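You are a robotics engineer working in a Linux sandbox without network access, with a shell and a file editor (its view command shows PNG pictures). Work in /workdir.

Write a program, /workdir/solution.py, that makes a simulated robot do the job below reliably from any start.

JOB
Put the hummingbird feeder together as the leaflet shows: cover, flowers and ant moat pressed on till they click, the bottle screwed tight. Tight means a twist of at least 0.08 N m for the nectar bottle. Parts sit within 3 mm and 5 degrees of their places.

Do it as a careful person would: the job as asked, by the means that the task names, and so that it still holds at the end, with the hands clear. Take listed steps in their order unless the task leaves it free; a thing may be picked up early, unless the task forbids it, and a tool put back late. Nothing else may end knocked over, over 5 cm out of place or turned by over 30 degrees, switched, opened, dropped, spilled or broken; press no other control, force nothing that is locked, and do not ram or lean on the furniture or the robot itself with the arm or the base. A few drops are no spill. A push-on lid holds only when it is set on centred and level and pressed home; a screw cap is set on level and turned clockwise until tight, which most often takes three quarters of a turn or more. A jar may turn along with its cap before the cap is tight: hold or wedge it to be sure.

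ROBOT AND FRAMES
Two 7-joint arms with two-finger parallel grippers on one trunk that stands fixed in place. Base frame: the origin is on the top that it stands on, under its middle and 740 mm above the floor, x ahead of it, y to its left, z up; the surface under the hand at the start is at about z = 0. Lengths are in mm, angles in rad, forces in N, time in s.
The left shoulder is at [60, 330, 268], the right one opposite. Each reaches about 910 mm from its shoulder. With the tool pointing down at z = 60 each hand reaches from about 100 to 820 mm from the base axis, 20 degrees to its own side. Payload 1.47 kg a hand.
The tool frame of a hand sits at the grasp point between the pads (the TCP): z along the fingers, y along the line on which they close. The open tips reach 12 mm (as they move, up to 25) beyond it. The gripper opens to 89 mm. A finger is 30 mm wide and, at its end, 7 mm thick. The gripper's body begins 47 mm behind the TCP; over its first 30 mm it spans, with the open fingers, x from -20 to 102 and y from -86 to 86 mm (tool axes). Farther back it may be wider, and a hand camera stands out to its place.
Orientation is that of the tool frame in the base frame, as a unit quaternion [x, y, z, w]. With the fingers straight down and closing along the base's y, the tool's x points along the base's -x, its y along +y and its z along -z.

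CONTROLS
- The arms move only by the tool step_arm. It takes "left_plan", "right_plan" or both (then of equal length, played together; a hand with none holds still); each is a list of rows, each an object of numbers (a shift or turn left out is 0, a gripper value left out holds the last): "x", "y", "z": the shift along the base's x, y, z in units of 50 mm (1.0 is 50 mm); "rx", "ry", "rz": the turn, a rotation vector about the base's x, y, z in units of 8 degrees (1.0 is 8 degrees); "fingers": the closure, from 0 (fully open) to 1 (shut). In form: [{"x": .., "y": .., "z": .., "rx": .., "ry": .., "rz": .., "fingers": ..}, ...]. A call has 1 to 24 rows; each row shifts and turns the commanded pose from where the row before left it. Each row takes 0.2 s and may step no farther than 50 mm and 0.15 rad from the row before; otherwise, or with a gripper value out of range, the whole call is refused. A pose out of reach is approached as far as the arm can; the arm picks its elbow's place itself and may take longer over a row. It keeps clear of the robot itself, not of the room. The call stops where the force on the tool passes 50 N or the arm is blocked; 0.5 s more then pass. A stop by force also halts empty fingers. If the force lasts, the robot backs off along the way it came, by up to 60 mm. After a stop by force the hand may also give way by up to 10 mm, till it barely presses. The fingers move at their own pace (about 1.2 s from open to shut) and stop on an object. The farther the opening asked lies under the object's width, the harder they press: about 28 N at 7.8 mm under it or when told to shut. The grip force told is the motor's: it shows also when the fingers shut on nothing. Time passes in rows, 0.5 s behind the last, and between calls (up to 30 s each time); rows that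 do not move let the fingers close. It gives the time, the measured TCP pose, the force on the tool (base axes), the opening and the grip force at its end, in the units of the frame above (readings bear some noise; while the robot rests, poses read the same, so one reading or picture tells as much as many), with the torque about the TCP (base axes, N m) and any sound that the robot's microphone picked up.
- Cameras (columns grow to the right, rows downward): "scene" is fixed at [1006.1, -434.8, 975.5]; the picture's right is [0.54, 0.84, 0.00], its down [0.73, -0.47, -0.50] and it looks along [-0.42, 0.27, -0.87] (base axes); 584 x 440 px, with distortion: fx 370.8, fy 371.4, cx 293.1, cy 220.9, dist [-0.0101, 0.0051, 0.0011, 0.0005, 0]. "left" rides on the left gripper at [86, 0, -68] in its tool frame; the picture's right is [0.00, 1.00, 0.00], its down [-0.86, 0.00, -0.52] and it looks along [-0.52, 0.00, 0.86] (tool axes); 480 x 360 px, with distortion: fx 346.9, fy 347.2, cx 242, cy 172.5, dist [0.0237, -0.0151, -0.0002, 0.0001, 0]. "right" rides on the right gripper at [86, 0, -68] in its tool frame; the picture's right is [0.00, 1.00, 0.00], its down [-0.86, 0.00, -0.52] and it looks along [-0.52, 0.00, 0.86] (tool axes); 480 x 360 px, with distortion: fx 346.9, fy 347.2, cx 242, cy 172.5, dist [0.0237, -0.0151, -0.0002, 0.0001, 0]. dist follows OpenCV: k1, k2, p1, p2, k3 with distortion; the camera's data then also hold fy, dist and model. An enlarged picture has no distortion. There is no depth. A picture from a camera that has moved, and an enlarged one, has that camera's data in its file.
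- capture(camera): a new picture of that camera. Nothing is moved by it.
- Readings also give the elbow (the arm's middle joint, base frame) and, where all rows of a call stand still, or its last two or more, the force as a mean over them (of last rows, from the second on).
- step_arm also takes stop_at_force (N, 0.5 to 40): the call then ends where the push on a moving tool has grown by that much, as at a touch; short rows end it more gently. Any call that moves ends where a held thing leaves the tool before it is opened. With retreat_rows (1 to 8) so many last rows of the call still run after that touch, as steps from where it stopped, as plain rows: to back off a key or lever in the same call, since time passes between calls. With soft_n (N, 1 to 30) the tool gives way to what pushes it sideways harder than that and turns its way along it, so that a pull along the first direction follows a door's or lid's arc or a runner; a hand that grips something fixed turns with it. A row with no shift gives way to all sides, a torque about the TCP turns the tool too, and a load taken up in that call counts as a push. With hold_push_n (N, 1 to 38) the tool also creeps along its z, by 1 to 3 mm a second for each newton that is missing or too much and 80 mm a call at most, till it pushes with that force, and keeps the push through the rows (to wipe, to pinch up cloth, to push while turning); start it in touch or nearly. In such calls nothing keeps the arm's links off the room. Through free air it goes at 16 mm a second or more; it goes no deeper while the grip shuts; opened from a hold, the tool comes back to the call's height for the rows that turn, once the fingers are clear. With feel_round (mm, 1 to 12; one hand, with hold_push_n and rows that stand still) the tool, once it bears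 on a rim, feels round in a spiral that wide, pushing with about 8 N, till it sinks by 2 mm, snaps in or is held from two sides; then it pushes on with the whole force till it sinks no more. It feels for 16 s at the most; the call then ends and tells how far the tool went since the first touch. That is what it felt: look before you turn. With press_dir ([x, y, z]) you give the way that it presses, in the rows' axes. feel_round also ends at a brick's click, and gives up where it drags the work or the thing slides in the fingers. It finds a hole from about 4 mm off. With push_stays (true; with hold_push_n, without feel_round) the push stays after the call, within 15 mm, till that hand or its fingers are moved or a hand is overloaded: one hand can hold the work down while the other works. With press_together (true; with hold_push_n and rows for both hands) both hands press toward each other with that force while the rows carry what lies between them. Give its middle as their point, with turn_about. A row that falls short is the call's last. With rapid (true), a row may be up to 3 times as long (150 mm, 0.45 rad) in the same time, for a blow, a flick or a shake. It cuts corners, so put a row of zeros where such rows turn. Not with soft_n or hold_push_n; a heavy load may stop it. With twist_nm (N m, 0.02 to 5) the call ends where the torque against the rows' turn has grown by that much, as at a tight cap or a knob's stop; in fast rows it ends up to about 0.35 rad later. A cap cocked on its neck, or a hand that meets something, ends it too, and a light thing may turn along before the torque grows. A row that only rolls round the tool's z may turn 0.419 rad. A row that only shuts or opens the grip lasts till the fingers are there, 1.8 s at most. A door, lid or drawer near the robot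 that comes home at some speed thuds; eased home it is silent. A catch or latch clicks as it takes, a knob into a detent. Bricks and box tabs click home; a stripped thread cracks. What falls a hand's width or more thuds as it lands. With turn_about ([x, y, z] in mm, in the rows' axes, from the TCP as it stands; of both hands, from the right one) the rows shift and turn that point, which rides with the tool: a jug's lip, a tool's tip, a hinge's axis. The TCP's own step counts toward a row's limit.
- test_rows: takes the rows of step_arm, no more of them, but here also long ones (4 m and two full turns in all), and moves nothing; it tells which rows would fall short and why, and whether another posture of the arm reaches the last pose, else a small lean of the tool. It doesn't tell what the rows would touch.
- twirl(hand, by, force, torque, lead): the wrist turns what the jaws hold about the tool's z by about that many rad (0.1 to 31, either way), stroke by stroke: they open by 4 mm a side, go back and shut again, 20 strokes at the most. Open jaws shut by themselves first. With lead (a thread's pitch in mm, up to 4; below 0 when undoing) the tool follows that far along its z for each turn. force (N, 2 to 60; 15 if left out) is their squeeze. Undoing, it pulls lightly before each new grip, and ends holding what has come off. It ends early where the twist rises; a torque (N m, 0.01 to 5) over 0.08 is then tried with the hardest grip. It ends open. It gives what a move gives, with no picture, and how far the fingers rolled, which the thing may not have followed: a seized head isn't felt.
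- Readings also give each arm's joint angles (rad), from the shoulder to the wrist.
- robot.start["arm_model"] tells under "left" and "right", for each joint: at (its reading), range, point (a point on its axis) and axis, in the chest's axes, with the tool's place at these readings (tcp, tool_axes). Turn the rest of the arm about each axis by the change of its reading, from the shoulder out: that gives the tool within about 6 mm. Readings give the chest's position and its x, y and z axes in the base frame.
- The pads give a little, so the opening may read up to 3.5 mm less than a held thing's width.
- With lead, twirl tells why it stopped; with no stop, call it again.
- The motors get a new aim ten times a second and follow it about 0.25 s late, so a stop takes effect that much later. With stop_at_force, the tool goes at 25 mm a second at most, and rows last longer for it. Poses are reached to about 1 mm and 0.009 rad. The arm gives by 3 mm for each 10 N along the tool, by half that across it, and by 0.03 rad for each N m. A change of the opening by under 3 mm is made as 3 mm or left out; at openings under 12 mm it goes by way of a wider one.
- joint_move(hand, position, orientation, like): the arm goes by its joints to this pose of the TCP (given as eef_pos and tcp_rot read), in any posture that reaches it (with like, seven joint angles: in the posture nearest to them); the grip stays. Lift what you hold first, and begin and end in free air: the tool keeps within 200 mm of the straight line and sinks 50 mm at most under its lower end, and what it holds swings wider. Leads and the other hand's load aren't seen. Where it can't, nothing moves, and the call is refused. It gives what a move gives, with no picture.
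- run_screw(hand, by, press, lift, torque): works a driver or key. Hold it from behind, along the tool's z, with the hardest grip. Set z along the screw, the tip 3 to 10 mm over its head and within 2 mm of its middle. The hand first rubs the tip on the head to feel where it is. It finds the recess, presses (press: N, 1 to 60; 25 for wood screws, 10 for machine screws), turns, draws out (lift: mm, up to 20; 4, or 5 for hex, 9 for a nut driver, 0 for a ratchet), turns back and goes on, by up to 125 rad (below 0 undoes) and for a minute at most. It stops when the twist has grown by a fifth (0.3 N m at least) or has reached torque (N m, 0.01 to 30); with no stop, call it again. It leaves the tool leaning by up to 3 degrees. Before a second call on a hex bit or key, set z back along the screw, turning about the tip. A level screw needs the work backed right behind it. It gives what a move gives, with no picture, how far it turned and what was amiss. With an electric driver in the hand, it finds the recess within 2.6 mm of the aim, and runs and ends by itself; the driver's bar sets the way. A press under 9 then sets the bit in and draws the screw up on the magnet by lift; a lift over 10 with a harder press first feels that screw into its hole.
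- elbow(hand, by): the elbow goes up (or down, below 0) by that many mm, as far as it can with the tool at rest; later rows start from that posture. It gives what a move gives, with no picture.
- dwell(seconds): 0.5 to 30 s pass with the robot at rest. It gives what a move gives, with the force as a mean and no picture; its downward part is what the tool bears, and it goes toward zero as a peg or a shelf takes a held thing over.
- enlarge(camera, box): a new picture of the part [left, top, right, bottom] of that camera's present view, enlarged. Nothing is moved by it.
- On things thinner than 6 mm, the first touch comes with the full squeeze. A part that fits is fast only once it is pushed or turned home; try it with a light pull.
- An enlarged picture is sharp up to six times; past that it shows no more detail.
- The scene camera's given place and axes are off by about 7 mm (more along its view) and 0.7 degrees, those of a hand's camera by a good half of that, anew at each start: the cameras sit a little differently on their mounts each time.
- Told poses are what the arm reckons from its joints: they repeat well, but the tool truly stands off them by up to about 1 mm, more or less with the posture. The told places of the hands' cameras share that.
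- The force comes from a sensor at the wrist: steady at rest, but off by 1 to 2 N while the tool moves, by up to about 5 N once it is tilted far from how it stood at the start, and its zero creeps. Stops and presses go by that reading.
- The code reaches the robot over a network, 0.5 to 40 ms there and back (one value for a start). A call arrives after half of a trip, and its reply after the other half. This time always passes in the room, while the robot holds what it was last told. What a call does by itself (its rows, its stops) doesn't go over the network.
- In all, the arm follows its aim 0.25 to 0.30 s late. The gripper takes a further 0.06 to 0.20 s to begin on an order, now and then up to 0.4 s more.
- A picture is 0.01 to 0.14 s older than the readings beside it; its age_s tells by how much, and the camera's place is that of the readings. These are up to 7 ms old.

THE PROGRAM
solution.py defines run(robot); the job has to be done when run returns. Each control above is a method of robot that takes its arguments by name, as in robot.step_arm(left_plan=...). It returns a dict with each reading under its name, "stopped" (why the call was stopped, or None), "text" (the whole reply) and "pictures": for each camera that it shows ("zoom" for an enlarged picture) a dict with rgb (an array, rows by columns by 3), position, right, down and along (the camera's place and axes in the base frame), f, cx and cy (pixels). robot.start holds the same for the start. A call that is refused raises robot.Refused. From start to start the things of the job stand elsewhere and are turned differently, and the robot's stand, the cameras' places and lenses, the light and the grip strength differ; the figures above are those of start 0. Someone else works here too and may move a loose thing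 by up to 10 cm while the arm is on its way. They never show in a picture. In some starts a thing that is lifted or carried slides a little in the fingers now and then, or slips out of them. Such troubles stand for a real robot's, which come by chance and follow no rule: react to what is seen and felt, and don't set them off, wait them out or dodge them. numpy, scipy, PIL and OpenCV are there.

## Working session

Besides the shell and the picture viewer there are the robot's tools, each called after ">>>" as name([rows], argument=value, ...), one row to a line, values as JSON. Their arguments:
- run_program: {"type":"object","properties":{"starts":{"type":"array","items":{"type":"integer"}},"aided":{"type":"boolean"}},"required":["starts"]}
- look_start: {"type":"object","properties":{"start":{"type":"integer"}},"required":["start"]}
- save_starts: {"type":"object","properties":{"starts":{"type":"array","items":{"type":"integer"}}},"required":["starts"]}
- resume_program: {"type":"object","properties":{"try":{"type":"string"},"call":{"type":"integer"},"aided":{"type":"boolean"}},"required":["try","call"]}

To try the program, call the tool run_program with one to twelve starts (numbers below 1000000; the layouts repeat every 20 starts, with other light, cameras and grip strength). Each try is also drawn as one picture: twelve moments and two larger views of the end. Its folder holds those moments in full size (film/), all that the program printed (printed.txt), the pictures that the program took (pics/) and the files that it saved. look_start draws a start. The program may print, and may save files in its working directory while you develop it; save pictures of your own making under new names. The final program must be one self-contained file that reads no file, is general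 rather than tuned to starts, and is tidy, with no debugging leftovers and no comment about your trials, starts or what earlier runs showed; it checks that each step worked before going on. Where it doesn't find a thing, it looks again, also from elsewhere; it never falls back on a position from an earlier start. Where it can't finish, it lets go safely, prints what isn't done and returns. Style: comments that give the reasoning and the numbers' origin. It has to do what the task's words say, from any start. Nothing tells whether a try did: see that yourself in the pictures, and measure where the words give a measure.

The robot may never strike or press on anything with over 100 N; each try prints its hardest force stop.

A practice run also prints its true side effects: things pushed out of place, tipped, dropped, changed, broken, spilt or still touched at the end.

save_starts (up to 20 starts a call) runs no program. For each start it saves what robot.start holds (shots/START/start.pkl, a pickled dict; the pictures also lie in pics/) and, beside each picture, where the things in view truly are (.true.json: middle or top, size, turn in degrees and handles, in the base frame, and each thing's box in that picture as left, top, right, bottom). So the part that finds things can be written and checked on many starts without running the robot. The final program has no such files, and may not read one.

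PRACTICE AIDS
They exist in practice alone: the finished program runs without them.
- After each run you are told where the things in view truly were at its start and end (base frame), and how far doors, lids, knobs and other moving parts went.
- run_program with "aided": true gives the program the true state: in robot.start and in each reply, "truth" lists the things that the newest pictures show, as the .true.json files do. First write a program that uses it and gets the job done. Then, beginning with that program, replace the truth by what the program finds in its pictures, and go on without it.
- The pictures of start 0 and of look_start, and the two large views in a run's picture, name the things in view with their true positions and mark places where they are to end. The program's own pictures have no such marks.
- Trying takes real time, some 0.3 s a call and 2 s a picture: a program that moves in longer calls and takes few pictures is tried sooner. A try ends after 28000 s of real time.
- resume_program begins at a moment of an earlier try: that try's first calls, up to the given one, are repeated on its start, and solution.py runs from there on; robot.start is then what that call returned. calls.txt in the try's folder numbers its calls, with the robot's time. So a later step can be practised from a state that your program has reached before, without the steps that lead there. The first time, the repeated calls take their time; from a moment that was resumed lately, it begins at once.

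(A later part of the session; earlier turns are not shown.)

View /workdir/v/a.png

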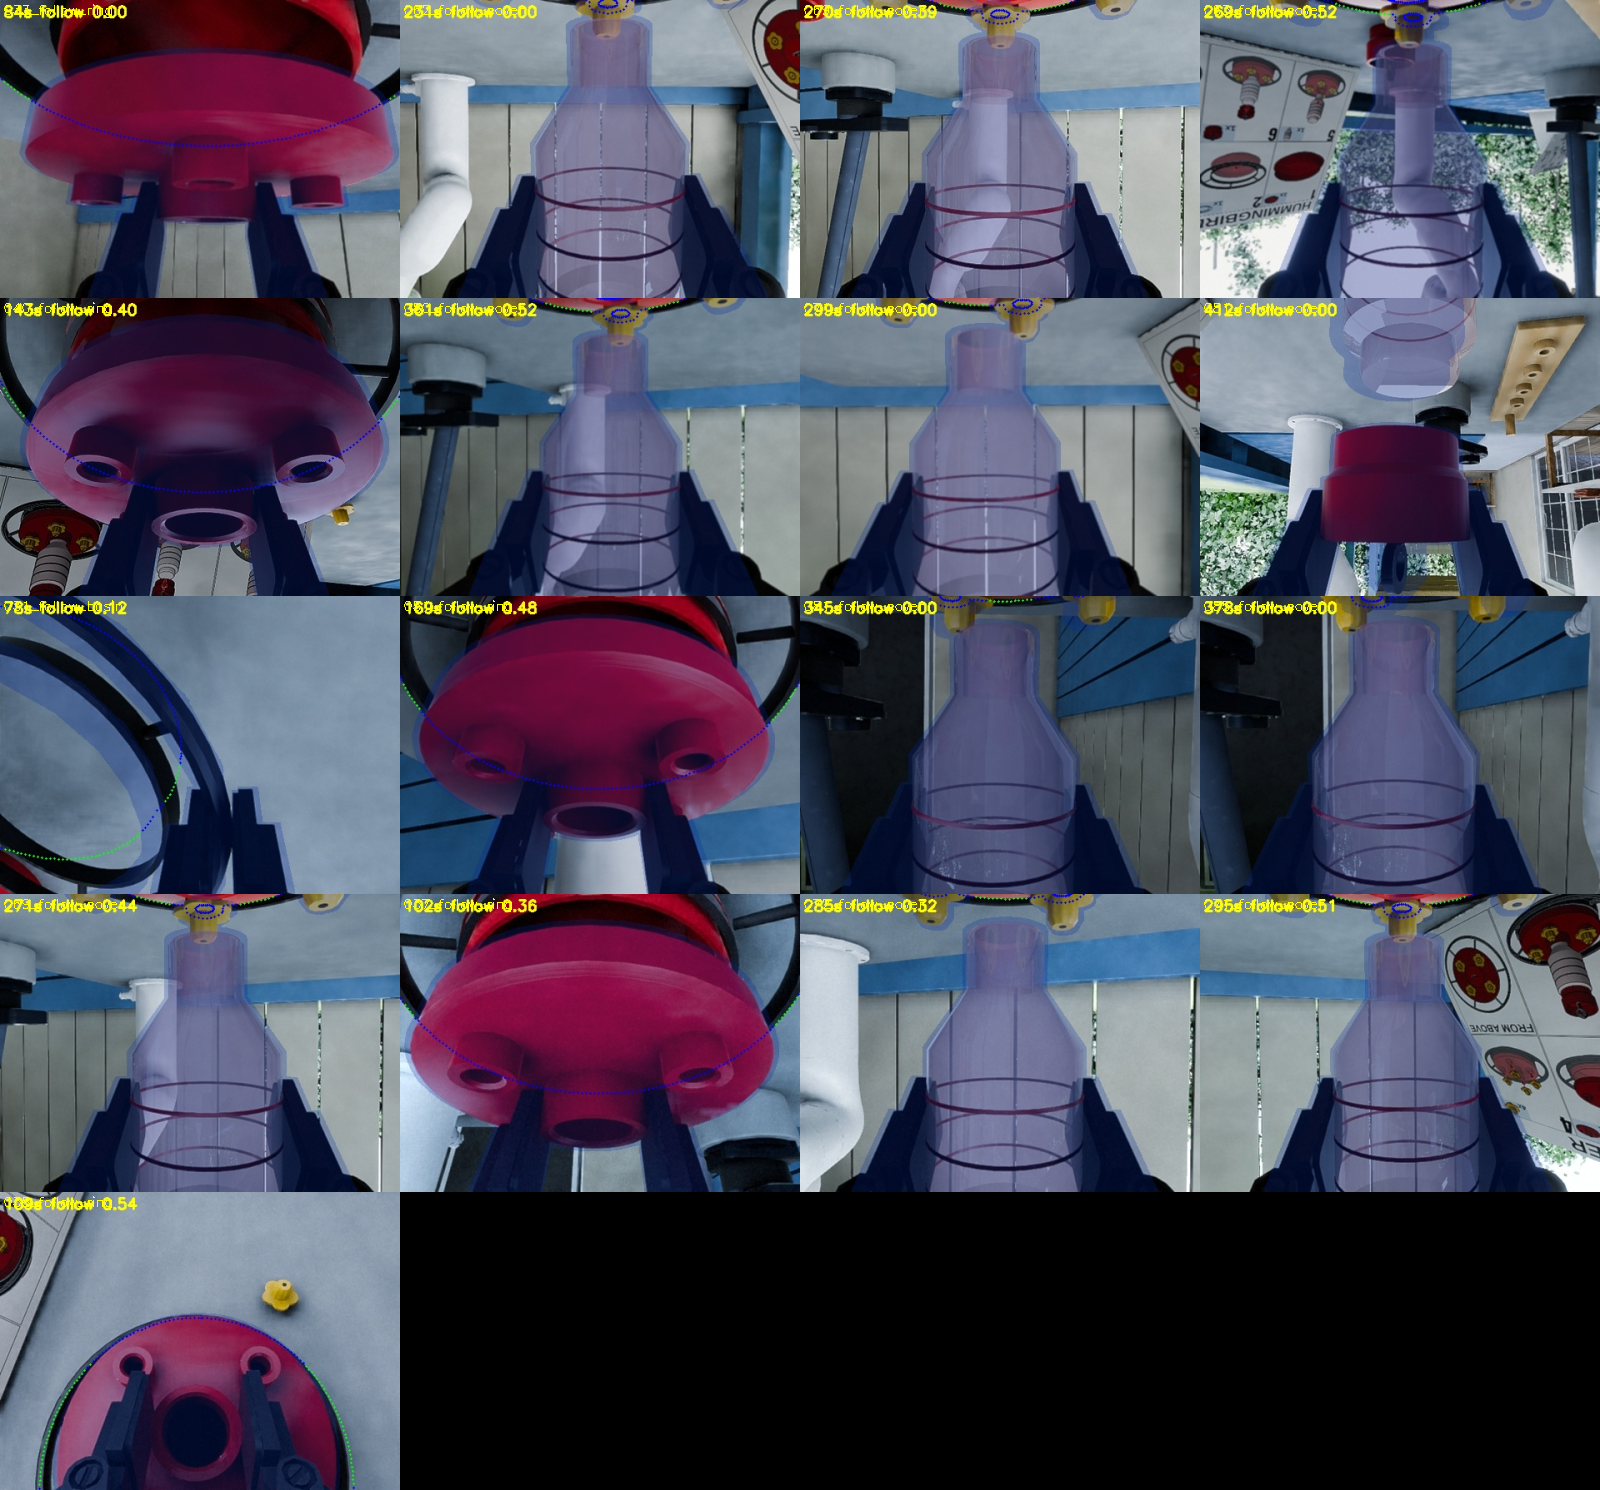

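```bash
cd /workdir && ls && wc -l src/*.py && cat build.sh
```

```text
__pycache__
build.sh
dev
exp
mont.py
pics
runs
shots
solution.py
src
start0
tv.py
v
    99 src/10_base.py
   321 src/20_arm.py
   137 src/30_view.py
   118 src/32_shapes.py
   134 src/33_kinds.py
   133 src/34_fit.py
   266 src/36_find.py
   279 src/40_rig.py
   352 src/50_table.py
   625 src/60_job.py
  2464 total
#!/bin/bash
# build.sh [extra.py ...]: solution.py = src/*.py + extras
cd /workdir && cat src/*.py "$@" > solution.py && python3 -m py_compile solution.py
```

```bash
cd /workdir && cat src/10_base.py src/20_arm.py
```

```text
"""Assembles the hummingbird feeder in the leaflet's order: ring, cover, flowers, bottle, moat.

Lengths are mm and angles rad. A pose is a pair (position, 3x3 rotation) in the base frame.
"""
from contextlib import suppress
from dataclasses import dataclass, replace
from functools import cached_property
from itertools import product

import cv2
import numpy as np
from scipy.spatial.transform import Rotation

X, Y, Z = np.eye(3)
HANDS = ('left', 'right')
DOWN = np.diag([-1.0, 1.0, -1.0])  # fingers down, closing along y, camera on the robot's side
OPEN = 89.0
TALL = 75.0  # no part stands this high on the table


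class Failed(Exception):
    """A step did not work; it may be tried again."""


class NoWay(Failed):
    """No clear posture or path was found."""


class Missing(Failed):
    """A part was sought in vain."""


def vec(*values):
    return np.array(values, float)


def unit(v):
    return v / (np.linalg.norm(v, axis=-1, keepdims=True) + 1e-12)


def length(v):
    return float(np.linalg.norm(v))


def turn(rotvec):
    return Rotation.from_rotvec(rotvec).as_matrix()


def turn_between(start, end):
    return Rotation.from_matrix(end @ start.T).as_rotvec()


def heading(angle):
    return vec(np.cos(angle), np.sin(angle), 0)


def azimuth(v):
    return float(np.arctan2(v[1], v[0]))


def angle_between(a, b):
    return float(np.arccos(np.clip(unit(a) @ unit(b), -1, 1)))


def swing(a, b):
    """The smallest rotation that takes direction a to direction b."""
    axis = np.cross(a, b)
    if length(axis) < 1e-9:
        axis = np.cross(a, X if abs(a[0]) < 0.9 else Y)
    return turn(unit(axis) * angle_between(a, b))


def around(count, start=0.0):
    return start + np.arange(count) * 2 * np.pi / count


COMPASS = np.array([heading(angle) for angle in around(16)])


def compose(a, b):
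    return a[0] + a[1] @ b[0], a[1] @ b[1]


def invert(a):
    return -a[1].T @ a[0], a[1].T


def shifted(pose, by):
    return pose[0] + by, pose[1]


def best_of(fits):
    return max(fits, key=lambda each: each[1])


def tip_reach(width):
    """How far the finger tips stand beyond the TCP: they swing on 55 mm links, from 12 mm
    when open to 25 mm when nearly shut."""
    return np.sqrt(55.0 ** 2 - (width / 2 - 9.0) ** 2) - 30.0


# ---------------------------------------------------------------- arm model and path planning

# The chain of robot.start["arm_model"] with all joints turned back to zero: joints 1, 3, 5, 7
# turn about their link's z, the others about y. The left arm counts the z joints backward.
SHOULDER = {'left': vec(60, 330, 268), 'right': vec(60, -330, 268)}
SENSE = {'left': vec(-1, 1, -1, 1, -1, 1, -1), 'right': np.ones(7)}
LINKS = np.array([[0, 0, 0], [0, 0, 0], [0, 0, 293], [52.5, 0, 0], [-77.5, 0, 342.5], [0, 0, 0],
                  [-76, 0, 97]])
FLANGE_TO_TCP = 149.8
# The joints' ranges less 0.1 rad. Joint 4 also stays bent: the arm does not stretch fully.
JOINT_LOW = vec(-2.95, -1.92, -2.95, 0.73, -2.95, -1.56, -2.95)
JOINT_HIGH = vec(2.95, 1.96, 2.95, 3.06, 2.95, 3.0, 2.95)
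ELBOW_SWINGS = (0, 0.5, -0.5, 1.0, -1.0, 1.5, -1.5)

# Balls that fill the left arm's outline as the scene camera shows it: link, x, y, z, radius.
# The right arm is its mirror image.
ARM_BALLS = np.array([
    (0, 0, 0, -240, 62), (0, 0, 0, -170, 50), (0, 0, 0, -115, 50), (0, 0, 0, -60, 50),
    (0, 0, 10, 0, 55), (1, 0, -80, 0, 56), (1, 0, -76, 65, 53), (1, 0, -55, 125, 50),
    (1, 0, 0, 150, 48), (2, 0, 0, -90, 48), (2, 25, 0, -45, 48), (2, 52, -10, 0, 54),
    (3, 0, 76, 0, 54), (3, -35, 70, 45, 51), (3, -70, 55, 95, 47), (3, -77, 0, 115, 46),
    (3, -77, 0, 170, 43), (4, 0, 0, -120, 43), (4, 0, 45, -70, 40), (4, 0, 58, 0, 47),
    (5, 0, -20, 0, 47), (5, -76, 0, -5, 49), (5, -76, 0, 45, 47), (5, -76, 0, 90, 45)], float)
ARM_LINK = ARM_BALLS[:, 0].astype(int)
# The robot's camera mast on the base origin: foot, bracket, backward-leaning tube and head.
MAST_BALLS = np.array(
    [(0, 0, 20, 50), (0, 0, 60, 44), (30, 0, 100, 34), (-30, 0, 100, 36), (-80, 0, 100, 36),
     (-130, 0, 800, 85)] + [(-10 - 0.254 * h, 0, 110 + h, 26) for h in range(0, 640, 35)], float)
# The robot itself keeps the fingers 85 mm from the axes of the arms' feet.
FOOT_GUARDS = np.array([(*at[:2], z, 78.5) for at in SHOULDER.values() for z in (5, 35, 65, 95)])
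NO_BALLS = np.zeros((0, 4))


def hand_balls(width):
    """Balls (x, y, z, radius) that fill the gripper and its camera, in the tool frame."""
    tip, half = tip_reach(width), width / 2
    balls = [(45, 0, -105, 16), (66, 0, -90, 14), (86, 0, -73, 23)]
    for side in (-1, 1):
        balls += [(0, 14 * side, -122, 40), (0, 18 * side, -84, 38),
                  (0, side * (38 + half * 0.6), tip - 70, 20), (0, side * (half + 20), tip - 46, 17)]
        for x in (-11.5, 0, 11.5):
            balls += [(x, side * (half + 3.5), tip - up, 3.7) for up in (3.7, 12, 22)]
        balls += [(0, side * (half + 7), tip - up, 8) for up in (16, 28)]
    return np.array(balls, float)


def chain(hand, joints):
    """Origins and rotations of the seven links for a batch of joint vectors."""
    joints = np.atleast_2d(joints) * SENSE[hand]
    at = np.tile(SHOULDER[hand], (len(joints), 1))
    rot = np.tile(np.eye(3), (len(joints), 1, 1))
    origins, rotations = [], []
    for i in range(7):
        at = at + rot @ LINKS[i]
        c, s = np.cos(joints[:, i, None]), np.sin(joints[:, i, None])
        x, y, z = rot[..., 0], rot[..., 1], rot[..., 2]
        rot = np.stack([c * x - s * z, y, s * x + c * z] if i % 2 else
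                       [c * x + s * y, c * y - s * x, z], -1)
        origins.append(at)
        rotations.append(rot)
    return np.stack(origins, 1), np.stack(rotations, 1)


def tool_of(origins, rotations):
    return origins[:, 6] + rotations[:, 6, :, 2] * FLANGE_TO_TCP, rotations[:, 6] * vec(-1, -1, 1)


def tool_at(hand, joints):
    position, rotation = tool_of(*chain(hand, joints))
    return position[0], rotation[0]


def arm_centres(hand, origins, rotations):
    offsets = ARM_BALLS[:, 1:4] * vec(1, np.sign(SHOULDER[hand][1]), 1)
    return origins[:, ARM_LINK] + np.einsum('nmij,mj->nmi', rotations[:, ARM_LINK], offsets)


def placed(balls, positions, rotations):
    return positions[:, None] + np.einsum('nij,mj->nmi', rotations, balls[:, :3])


def robot_balls(hand, joints, width):
    links = chain(hand, joints)
    gripper = hand_balls(width)
    return np.vstack([np.c_[arm_centres(hand, *links)[0], ARM_BALLS[:, 4]],
                      np.c_[placed(gripper, *tool_of(*links))[0], gripper[:, 3]]])


def first_postures(hand, positions, rotations, swings, flips):
    """Closed-form postures that ignore the wrist's 76 mm offset; Newton steps finish them."""
    wrist = positions - rotations[:, :, 2] * (FLANGE_TO_TCP + 97) - SHOULDER[hand]
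    far = np.clip(np.linalg.norm(wrist, axis=1), 170, 620)
    bend = 0.4 + np.arccos((far ** 2 - 297.7 ** 2 - 351.2 ** 2) / (2 * 297.7 * 351.2))
    out = 52.5 - 77.5 * np.cos(bend) + 342.5 * np.sin(bend)
    vx, vy = out * np.cos(swings), out * np.sin(swings)
    vz = 293 + 77.5 * np.sin(bend) + 342.5 * np.cos(bend)
    lean = np.arccos(np.clip(wrist[:, 2] / np.hypot(vx, vz), -0.95, 0.95)) - np.arctan2(vx, vz)
    joints = np.zeros((len(wrist), 7))
    joints[:, 0] = (np.arctan2(wrist[:, 1], wrist[:, 0])
                    - np.arctan2(vy, np.cos(lean) * vx + np.sin(lean) * vz))
    joints[:, 1], joints[:, 2], joints[:, 3] = lean, swings, bend
    rest = chain(hand, joints * SENSE[hand])[1][:, 3].transpose(0, 2, 1) @ (rotations * vec(-1, -1, 1))
    joints[:, 4] = np.arctan2(flips * rest[:, 1, 2], flips * rest[:, 0, 2])
    joints[:, 5] = flips * np.arccos(np.clip(rest[:, 2, 2], -1, 1))
    joints[:, 6] = np.arctan2(flips * rest[:, 2, 1], -flips * rest[:, 2, 0])
    return joints * SENSE[hand]


def solve_joints(hand, positions, rotations, joints):
    """Damped Newton steps with joint 3, the elbow's swing, held. Also says which rows arrived."""
    joints, moving = joints.copy(), [0, 1, 3, 4, 5, 6]
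    arrived, todo = np.zeros(len(joints), bool), np.arange(len(joints))
    for _ in range(25):
        origins, links = chain(hand, joints[todo])
        at, rot = tool_of(origins, links)
        error = np.c_[(positions[todo] - at) / 300, 0.5 * np.cross(rot, rotations[todo], axis=1).sum(2)]
        done = (np.abs(error).max(1) < 2e-4) & ((rot * rotations[todo]).sum((1, 2)) > 2.9)
        arrived[todo[done]] = True
        axes = np.stack([links[:, i, :, 2 - i % 2] * SENSE[hand][i] for i in moving], 1)
        slope = np.concatenate([np.cross(axes, at[:, None] - origins[:, moving]) / 300, axes], 2)
        step = np.linalg.solve(slope @ slope.transpose(0, 2, 1) + 1e-3 * np.eye(6),
                               slope @ error[..., None])[..., 0]
        step *= np.minimum(1, 0.4 / (np.abs(step).max(1, keepdims=True) + 1e-9))
        todo, step = todo[~done], step[~done]
        if not len(todo):
            break
        joints[np.ix_(todo, moving)] += step
    joints = (joints + np.pi) % (2 * np.pi) - np.pi
    return joints, arrived & (joints > JOINT_LOW).all(1) & (joints < JOINT_HIGH).all(1)


def bulges(hand, start, end):
    """Whether the tool strays far on a straight leg in joint space. From 200 mm aside or 50 mm down
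    the robot takes a way of its own instead, which does not mind the room."""
    places = tool_of(*chain(hand, np.linspace(start, end, 25)))[0]
    aside = np.linalg.norm(places[:, None] - np.linspace(places[0], places[-1], 25), axis=-1).min(1)
    return aside.max() > 130 or places[:, 2].min() < places[[0, -1], 2].min() - 30


def ball_gaps(centres, radii, others):
    """Least gap of each row of balls to a fixed set of balls."""
    squares = ((centres ** 2).sum(-1)[..., None] - 2 * centres @ others[:, :3].T
               + (others[:, :3] ** 2).sum(-1))
    return ((np.sqrt(np.maximum(squares, 0)) - others[:, 3]).min(-1) - radii).min(-1)


class Space:
    """What one arm must keep clear of, with its present opening and load.

    Things on the table are upright columns (x, y, radius, top). Walls are not measured: the arm
    stays inside a fence drawn round the places that are known to be free. Gaps come in three
    rows: to the table with what lies low on it, to what stands tall, and to the robot itself."""

    def __init__(self, hand, width, columns, fixed, free_discs, load, barred):
        self.hand, self.columns, self.fixed, self.barred = hand, columns, fixed, barred
        self.gripper = np.vstack([hand_balls(width), load])
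        self.fence = (free_discs[:, :2] @ COMPASS[:, :2].T + free_discs[:, 2:]).max(0)

    def room_gaps(self, centres, radii):
        """The first two rows of gaps, for each single ball."""
        floor = np.minimum(centres[..., 2], (self.fence - centres @ COMPASS.T).min(-1)) - radii
        gaps = np.stack([floor, np.full(floor.shape, 99.0)])
        for tall, row in enumerate(gaps):
            columns = self.columns[(self.columns[:, 3] > TALL) == tall].astype('f4')
            low = centres[..., 2] - radii < columns[:, 3].max(initial=-99) + 40
            if len(columns) and low.any():
                at = centres[low].astype('f4')
                beside = np.hypot(at[:, :1] - columns[:, 0], at[:, 1:2] - columns[:, 1]) - columns[:, 2]
                above = at[:, 2:] - columns[:, 3]
                near = np.where((beside > 0) & (above > 0), np.hypot(beside, above),
                                np.maximum(beside, above)).min(1)
                row[low] = np.minimum(row[low], near - np.broadcast_to(radii, low.shape)[low])
        return gaps

    def overlaps(self, positions, rotations):
        """How deep the tool and its load stand in things, summed over their balls."""
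        gaps = self.room_gaps(placed(self.gripper, positions, rotations), self.gripper[:, 3])
        return np.maximum(-gaps.min(0), 0).sum(-1)

    def tool_gaps(self, positions, rotations):
        centres, radii = placed(self.gripper, positions, rotations), self.gripper[:, 3]
        to_robot = ball_gaps(centres, radii, np.vstack([self.fixed, FOOT_GUARDS])) - 8
        return np.vstack([self.room_gaps(centres, radii).min(-1), to_robot])

    def way_gaps(self, positions, rotations, least):
        """The tool's smallest gap on each way: at its stops, then between them, till it is under least."""
        count, stops = positions.shape[:2]
        gaps = np.full(count, np.inf)
        for share, stop in product((0, 0.5, 0.25, 0.75), range(stops)):
            open_ = gaps >= least
            if open_.any() and (stop or not share):
                at = (1 - share) * positions[open_, stop] + share * positions[open_, stop - 1]
                gaps[open_] = np.minimum(gaps[open_], self.tool_gaps(at, rotations[open_, stop]).min(0))
        return gaps

    def arm_gaps(self, joints):
        """The links' gaps, less 8 mm for the rough model."""
        links = chain(self.hand, joints)
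        centres, radii = arm_centres(self.hand, *links), ARM_BALLS[:, 4]
        to_room = self.room_gaps(centres[:, ARM_LINK > 1], radii[ARM_LINK > 1]).min(-1)
        for posture in self.barred:  # each bars 0.25 rad round it
            to_room[1] = np.minimum(to_room[1], 200 * np.abs(joints - posture)[:, :6].max(1) - 42)
        to_robot = ball_gaps(centres[:, ARM_LINK > 0], radii[ARM_LINK > 0], self.fixed)
        outer = np.concatenate([centres[:, ARM_LINK > 3], placed(self.gripper, *tool_of(*links))], 1)
        sizes = np.r_[radii[ARM_LINK > 3], self.gripper[:, 3]]
        for pick, own in ((slice(None), ARM_LINK < 2), (slice(-len(self.gripper), None), ARM_LINK == 3)):
            apart = np.linalg.norm(outer[:, pick, None] - centres[:, None, own], axis=-1) - radii[own]
            to_robot = np.minimum(to_robot, (apart.min(-1) - sizes[pick]).min(-1))
        return np.vstack([to_room, to_robot]) - 8

    def gaps(self, joints):
        return np.minimum(self.arm_gaps(joints), self.tool_gaps(*tool_of(*chain(self.hand, joints))))

    def postures(self, ways, now=None, least_gap=0.0):
        """For ways (equally long lists of poses, gone through in straight lines) the cost and the
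        first joint vector of the best posture of each; the cost is infinite where none is clear.
        The cost favours room to spare, a raised elbow, joints off their ends and little travel."""
        positions = np.array([[pose[0] for pose in way] for way in ways])
        rotations = np.array([[pose[1] for pose in way] for way in ways])
        count, stops = positions.shape[:2]
        costs, best = np.full(count, np.inf), np.zeros((count, 7))
        room = self.way_gaps(positions, rotations, least_gap)
        wrists = positions - rotations[..., 2] * (FLANGE_TO_TCP + 97) - SHOULDER[self.hand]
        usable = (room >= least_gap) & (np.linalg.norm(wrists, axis=-1).max(1) < 720)
        way, swings, flips = (grid.ravel() for grid in np.meshgrid(np.flatnonzero(usable), ELBOW_SWINGS,
                                                                  (1.0, -1.0), indexing='ij'))
        if not len(way):
            return costs, best
        first = joints = first_postures(self.hand, positions[way, 0], rotations[way, 0], swings, flips)
        cost = 0.5 * swings ** 2 + 0.6 * (flips < 0) + 0.12 * np.clip(8 - room[way], 0, None)
        for stop in range(stops):
            reached, good = solve_joints(self.hand, positions[way, stop], rotations[way, stop], joints)
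            if stop:
                good &= np.abs(reached - joints).max(1) < 1.0
            way, cost, joints = way[good], cost[good], reached[good]
            first = first[good] if stop else joints
            if not len(way):
                return costs, best
            gaps = self.arm_gaps(joints).min(0)
            spare = np.minimum(joints - JOINT_LOW, JOINT_HIGH - joints).min(1)
            strain = 0.05 * np.clip(25 - gaps, 0, None) + 4 * np.clip(0.25 - spare, 0, None)
            cost = cost + np.where(gaps > 0, strain / stops, np.inf)
        if now is not None:
            travel = np.abs(first - now)
            cost = cost + 0.2 * travel.max(1) + 0.05 * travel.sum(1)
        for i in np.argsort(-cost):
            costs[way[i]], best[way[i]] = cost[i], first[i]
        return costs, best

    def path(self, start, goal, trail, spare, search):
        """Joint vectors whose straight joint-space legs are clear by spare mm, or None. It tries
        the direct way, ways over the top and back along the trail; with search set, any way."""
        at_ends = self.gaps(np.array([start, goal])).T[..., None]
        # The robot's own way strays some mm from such a leg, and what is tall is easily upset.
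        spares = spare * vec(1, 2.2, 1)[:, None]

        def free_share(a, b):
            steps = np.linspace(a, b, int(np.abs(b - a) @ vec(30, 30, 20, 20, 12, 12, 6)) + 3)
            # Right beside an end that itself has less to spare, less will do.
            wanted = np.minimum(spares, np.minimum(*(
                gaps - 3 + 1.7 * spares * np.abs(steps - end).max(1)
                for gaps, end in zip(at_ends, (start, goal)))))
            for i in range(0, len(steps), 20):
                clear = (self.gaps(steps[i:i + 20]) >= wanted[:, i:i + 20]).all(0)
                if not clear.all():
                    return max(i + clear.argmin() - 1, 0) / (len(steps) - 1)
            return 1.0

        def raised(joints, by):
            at, rotation = tool_at(self.hand, joints)
            higher, good = solve_joints(self.hand, (at + by * Z)[None], rotation[None], joints[None])
            return list(higher[good])

        def shortened(nodes):
            legs, i = [], 0
            while i < len(nodes) - 1:
                i = next((j for j in range(len(nodes) - 1, i, -1)
                          if free_share(nodes[i], nodes[j]) == 1), None)
                if i is None:
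                    return None
                legs.append(nodes[i])
            return legs

        if search:
            nodes = grown_path(start, goal, free_share)
            return nodes and shortened(nodes)
        for by, back in ((40, []), (110, []), (220, []), (110, trail[::-1])):
            legs = shortened([start] + raised(start, by) + back + raised((start + goal) / 2, by)
                             + raised(goal, by) + [goal])
            if legs:
                return legs
        return None


def grown_path(start, goal, free_share):
    """Grows a tree from each end, one toward random postures and the other after it, till they
    meet. free_share(a, b) tells how much of the way from a to b is clear."""
    random = np.random.default_rng(0)
    low = np.maximum(np.minimum(start, goal) - 0.9, JOINT_LOW)
    high = np.minimum(np.maximum(start, goal) + 0.9, JOINT_HIGH)
    trees = [[start]], [[goal]]  # each node is kept as the whole branch that leads to it

    def grow(tree, aim, most):
        branch = min(tree, key=lambda each: length(each[-1] - aim))
        step = (aim - branch[-1]) * min(1, most / (length(aim - branch[-1]) + 1e-9))
        share = free_share(branch[-1], branch[-1] + step)
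        if share == 1 or share * length(step) > 0.05:
            tree.append(branch + [branch[-1] + share * step])
        return tree[-1][-1]

    for round_ in range(300):
        leader, follower = trees[round_ % 2], trees[1 - round_ % 2]
        aim = random.uniform(low, high)
        if round_ % 6 > 1:  # mostly plain postures, with the elbow up and the fingers down
            aim[[2, 4, 5]] = 0, 0, np.clip(np.pi - aim[1] - aim[3], JOINT_LOW[5], JOINT_HIGH[5])
        reached = grow(leader, aim, 0.8)
        if length(grow(follower, reached, np.inf) - reached) < 1e-6:
            return trees[0][-1] + trees[1][-1][-2::-1]
    return None
```

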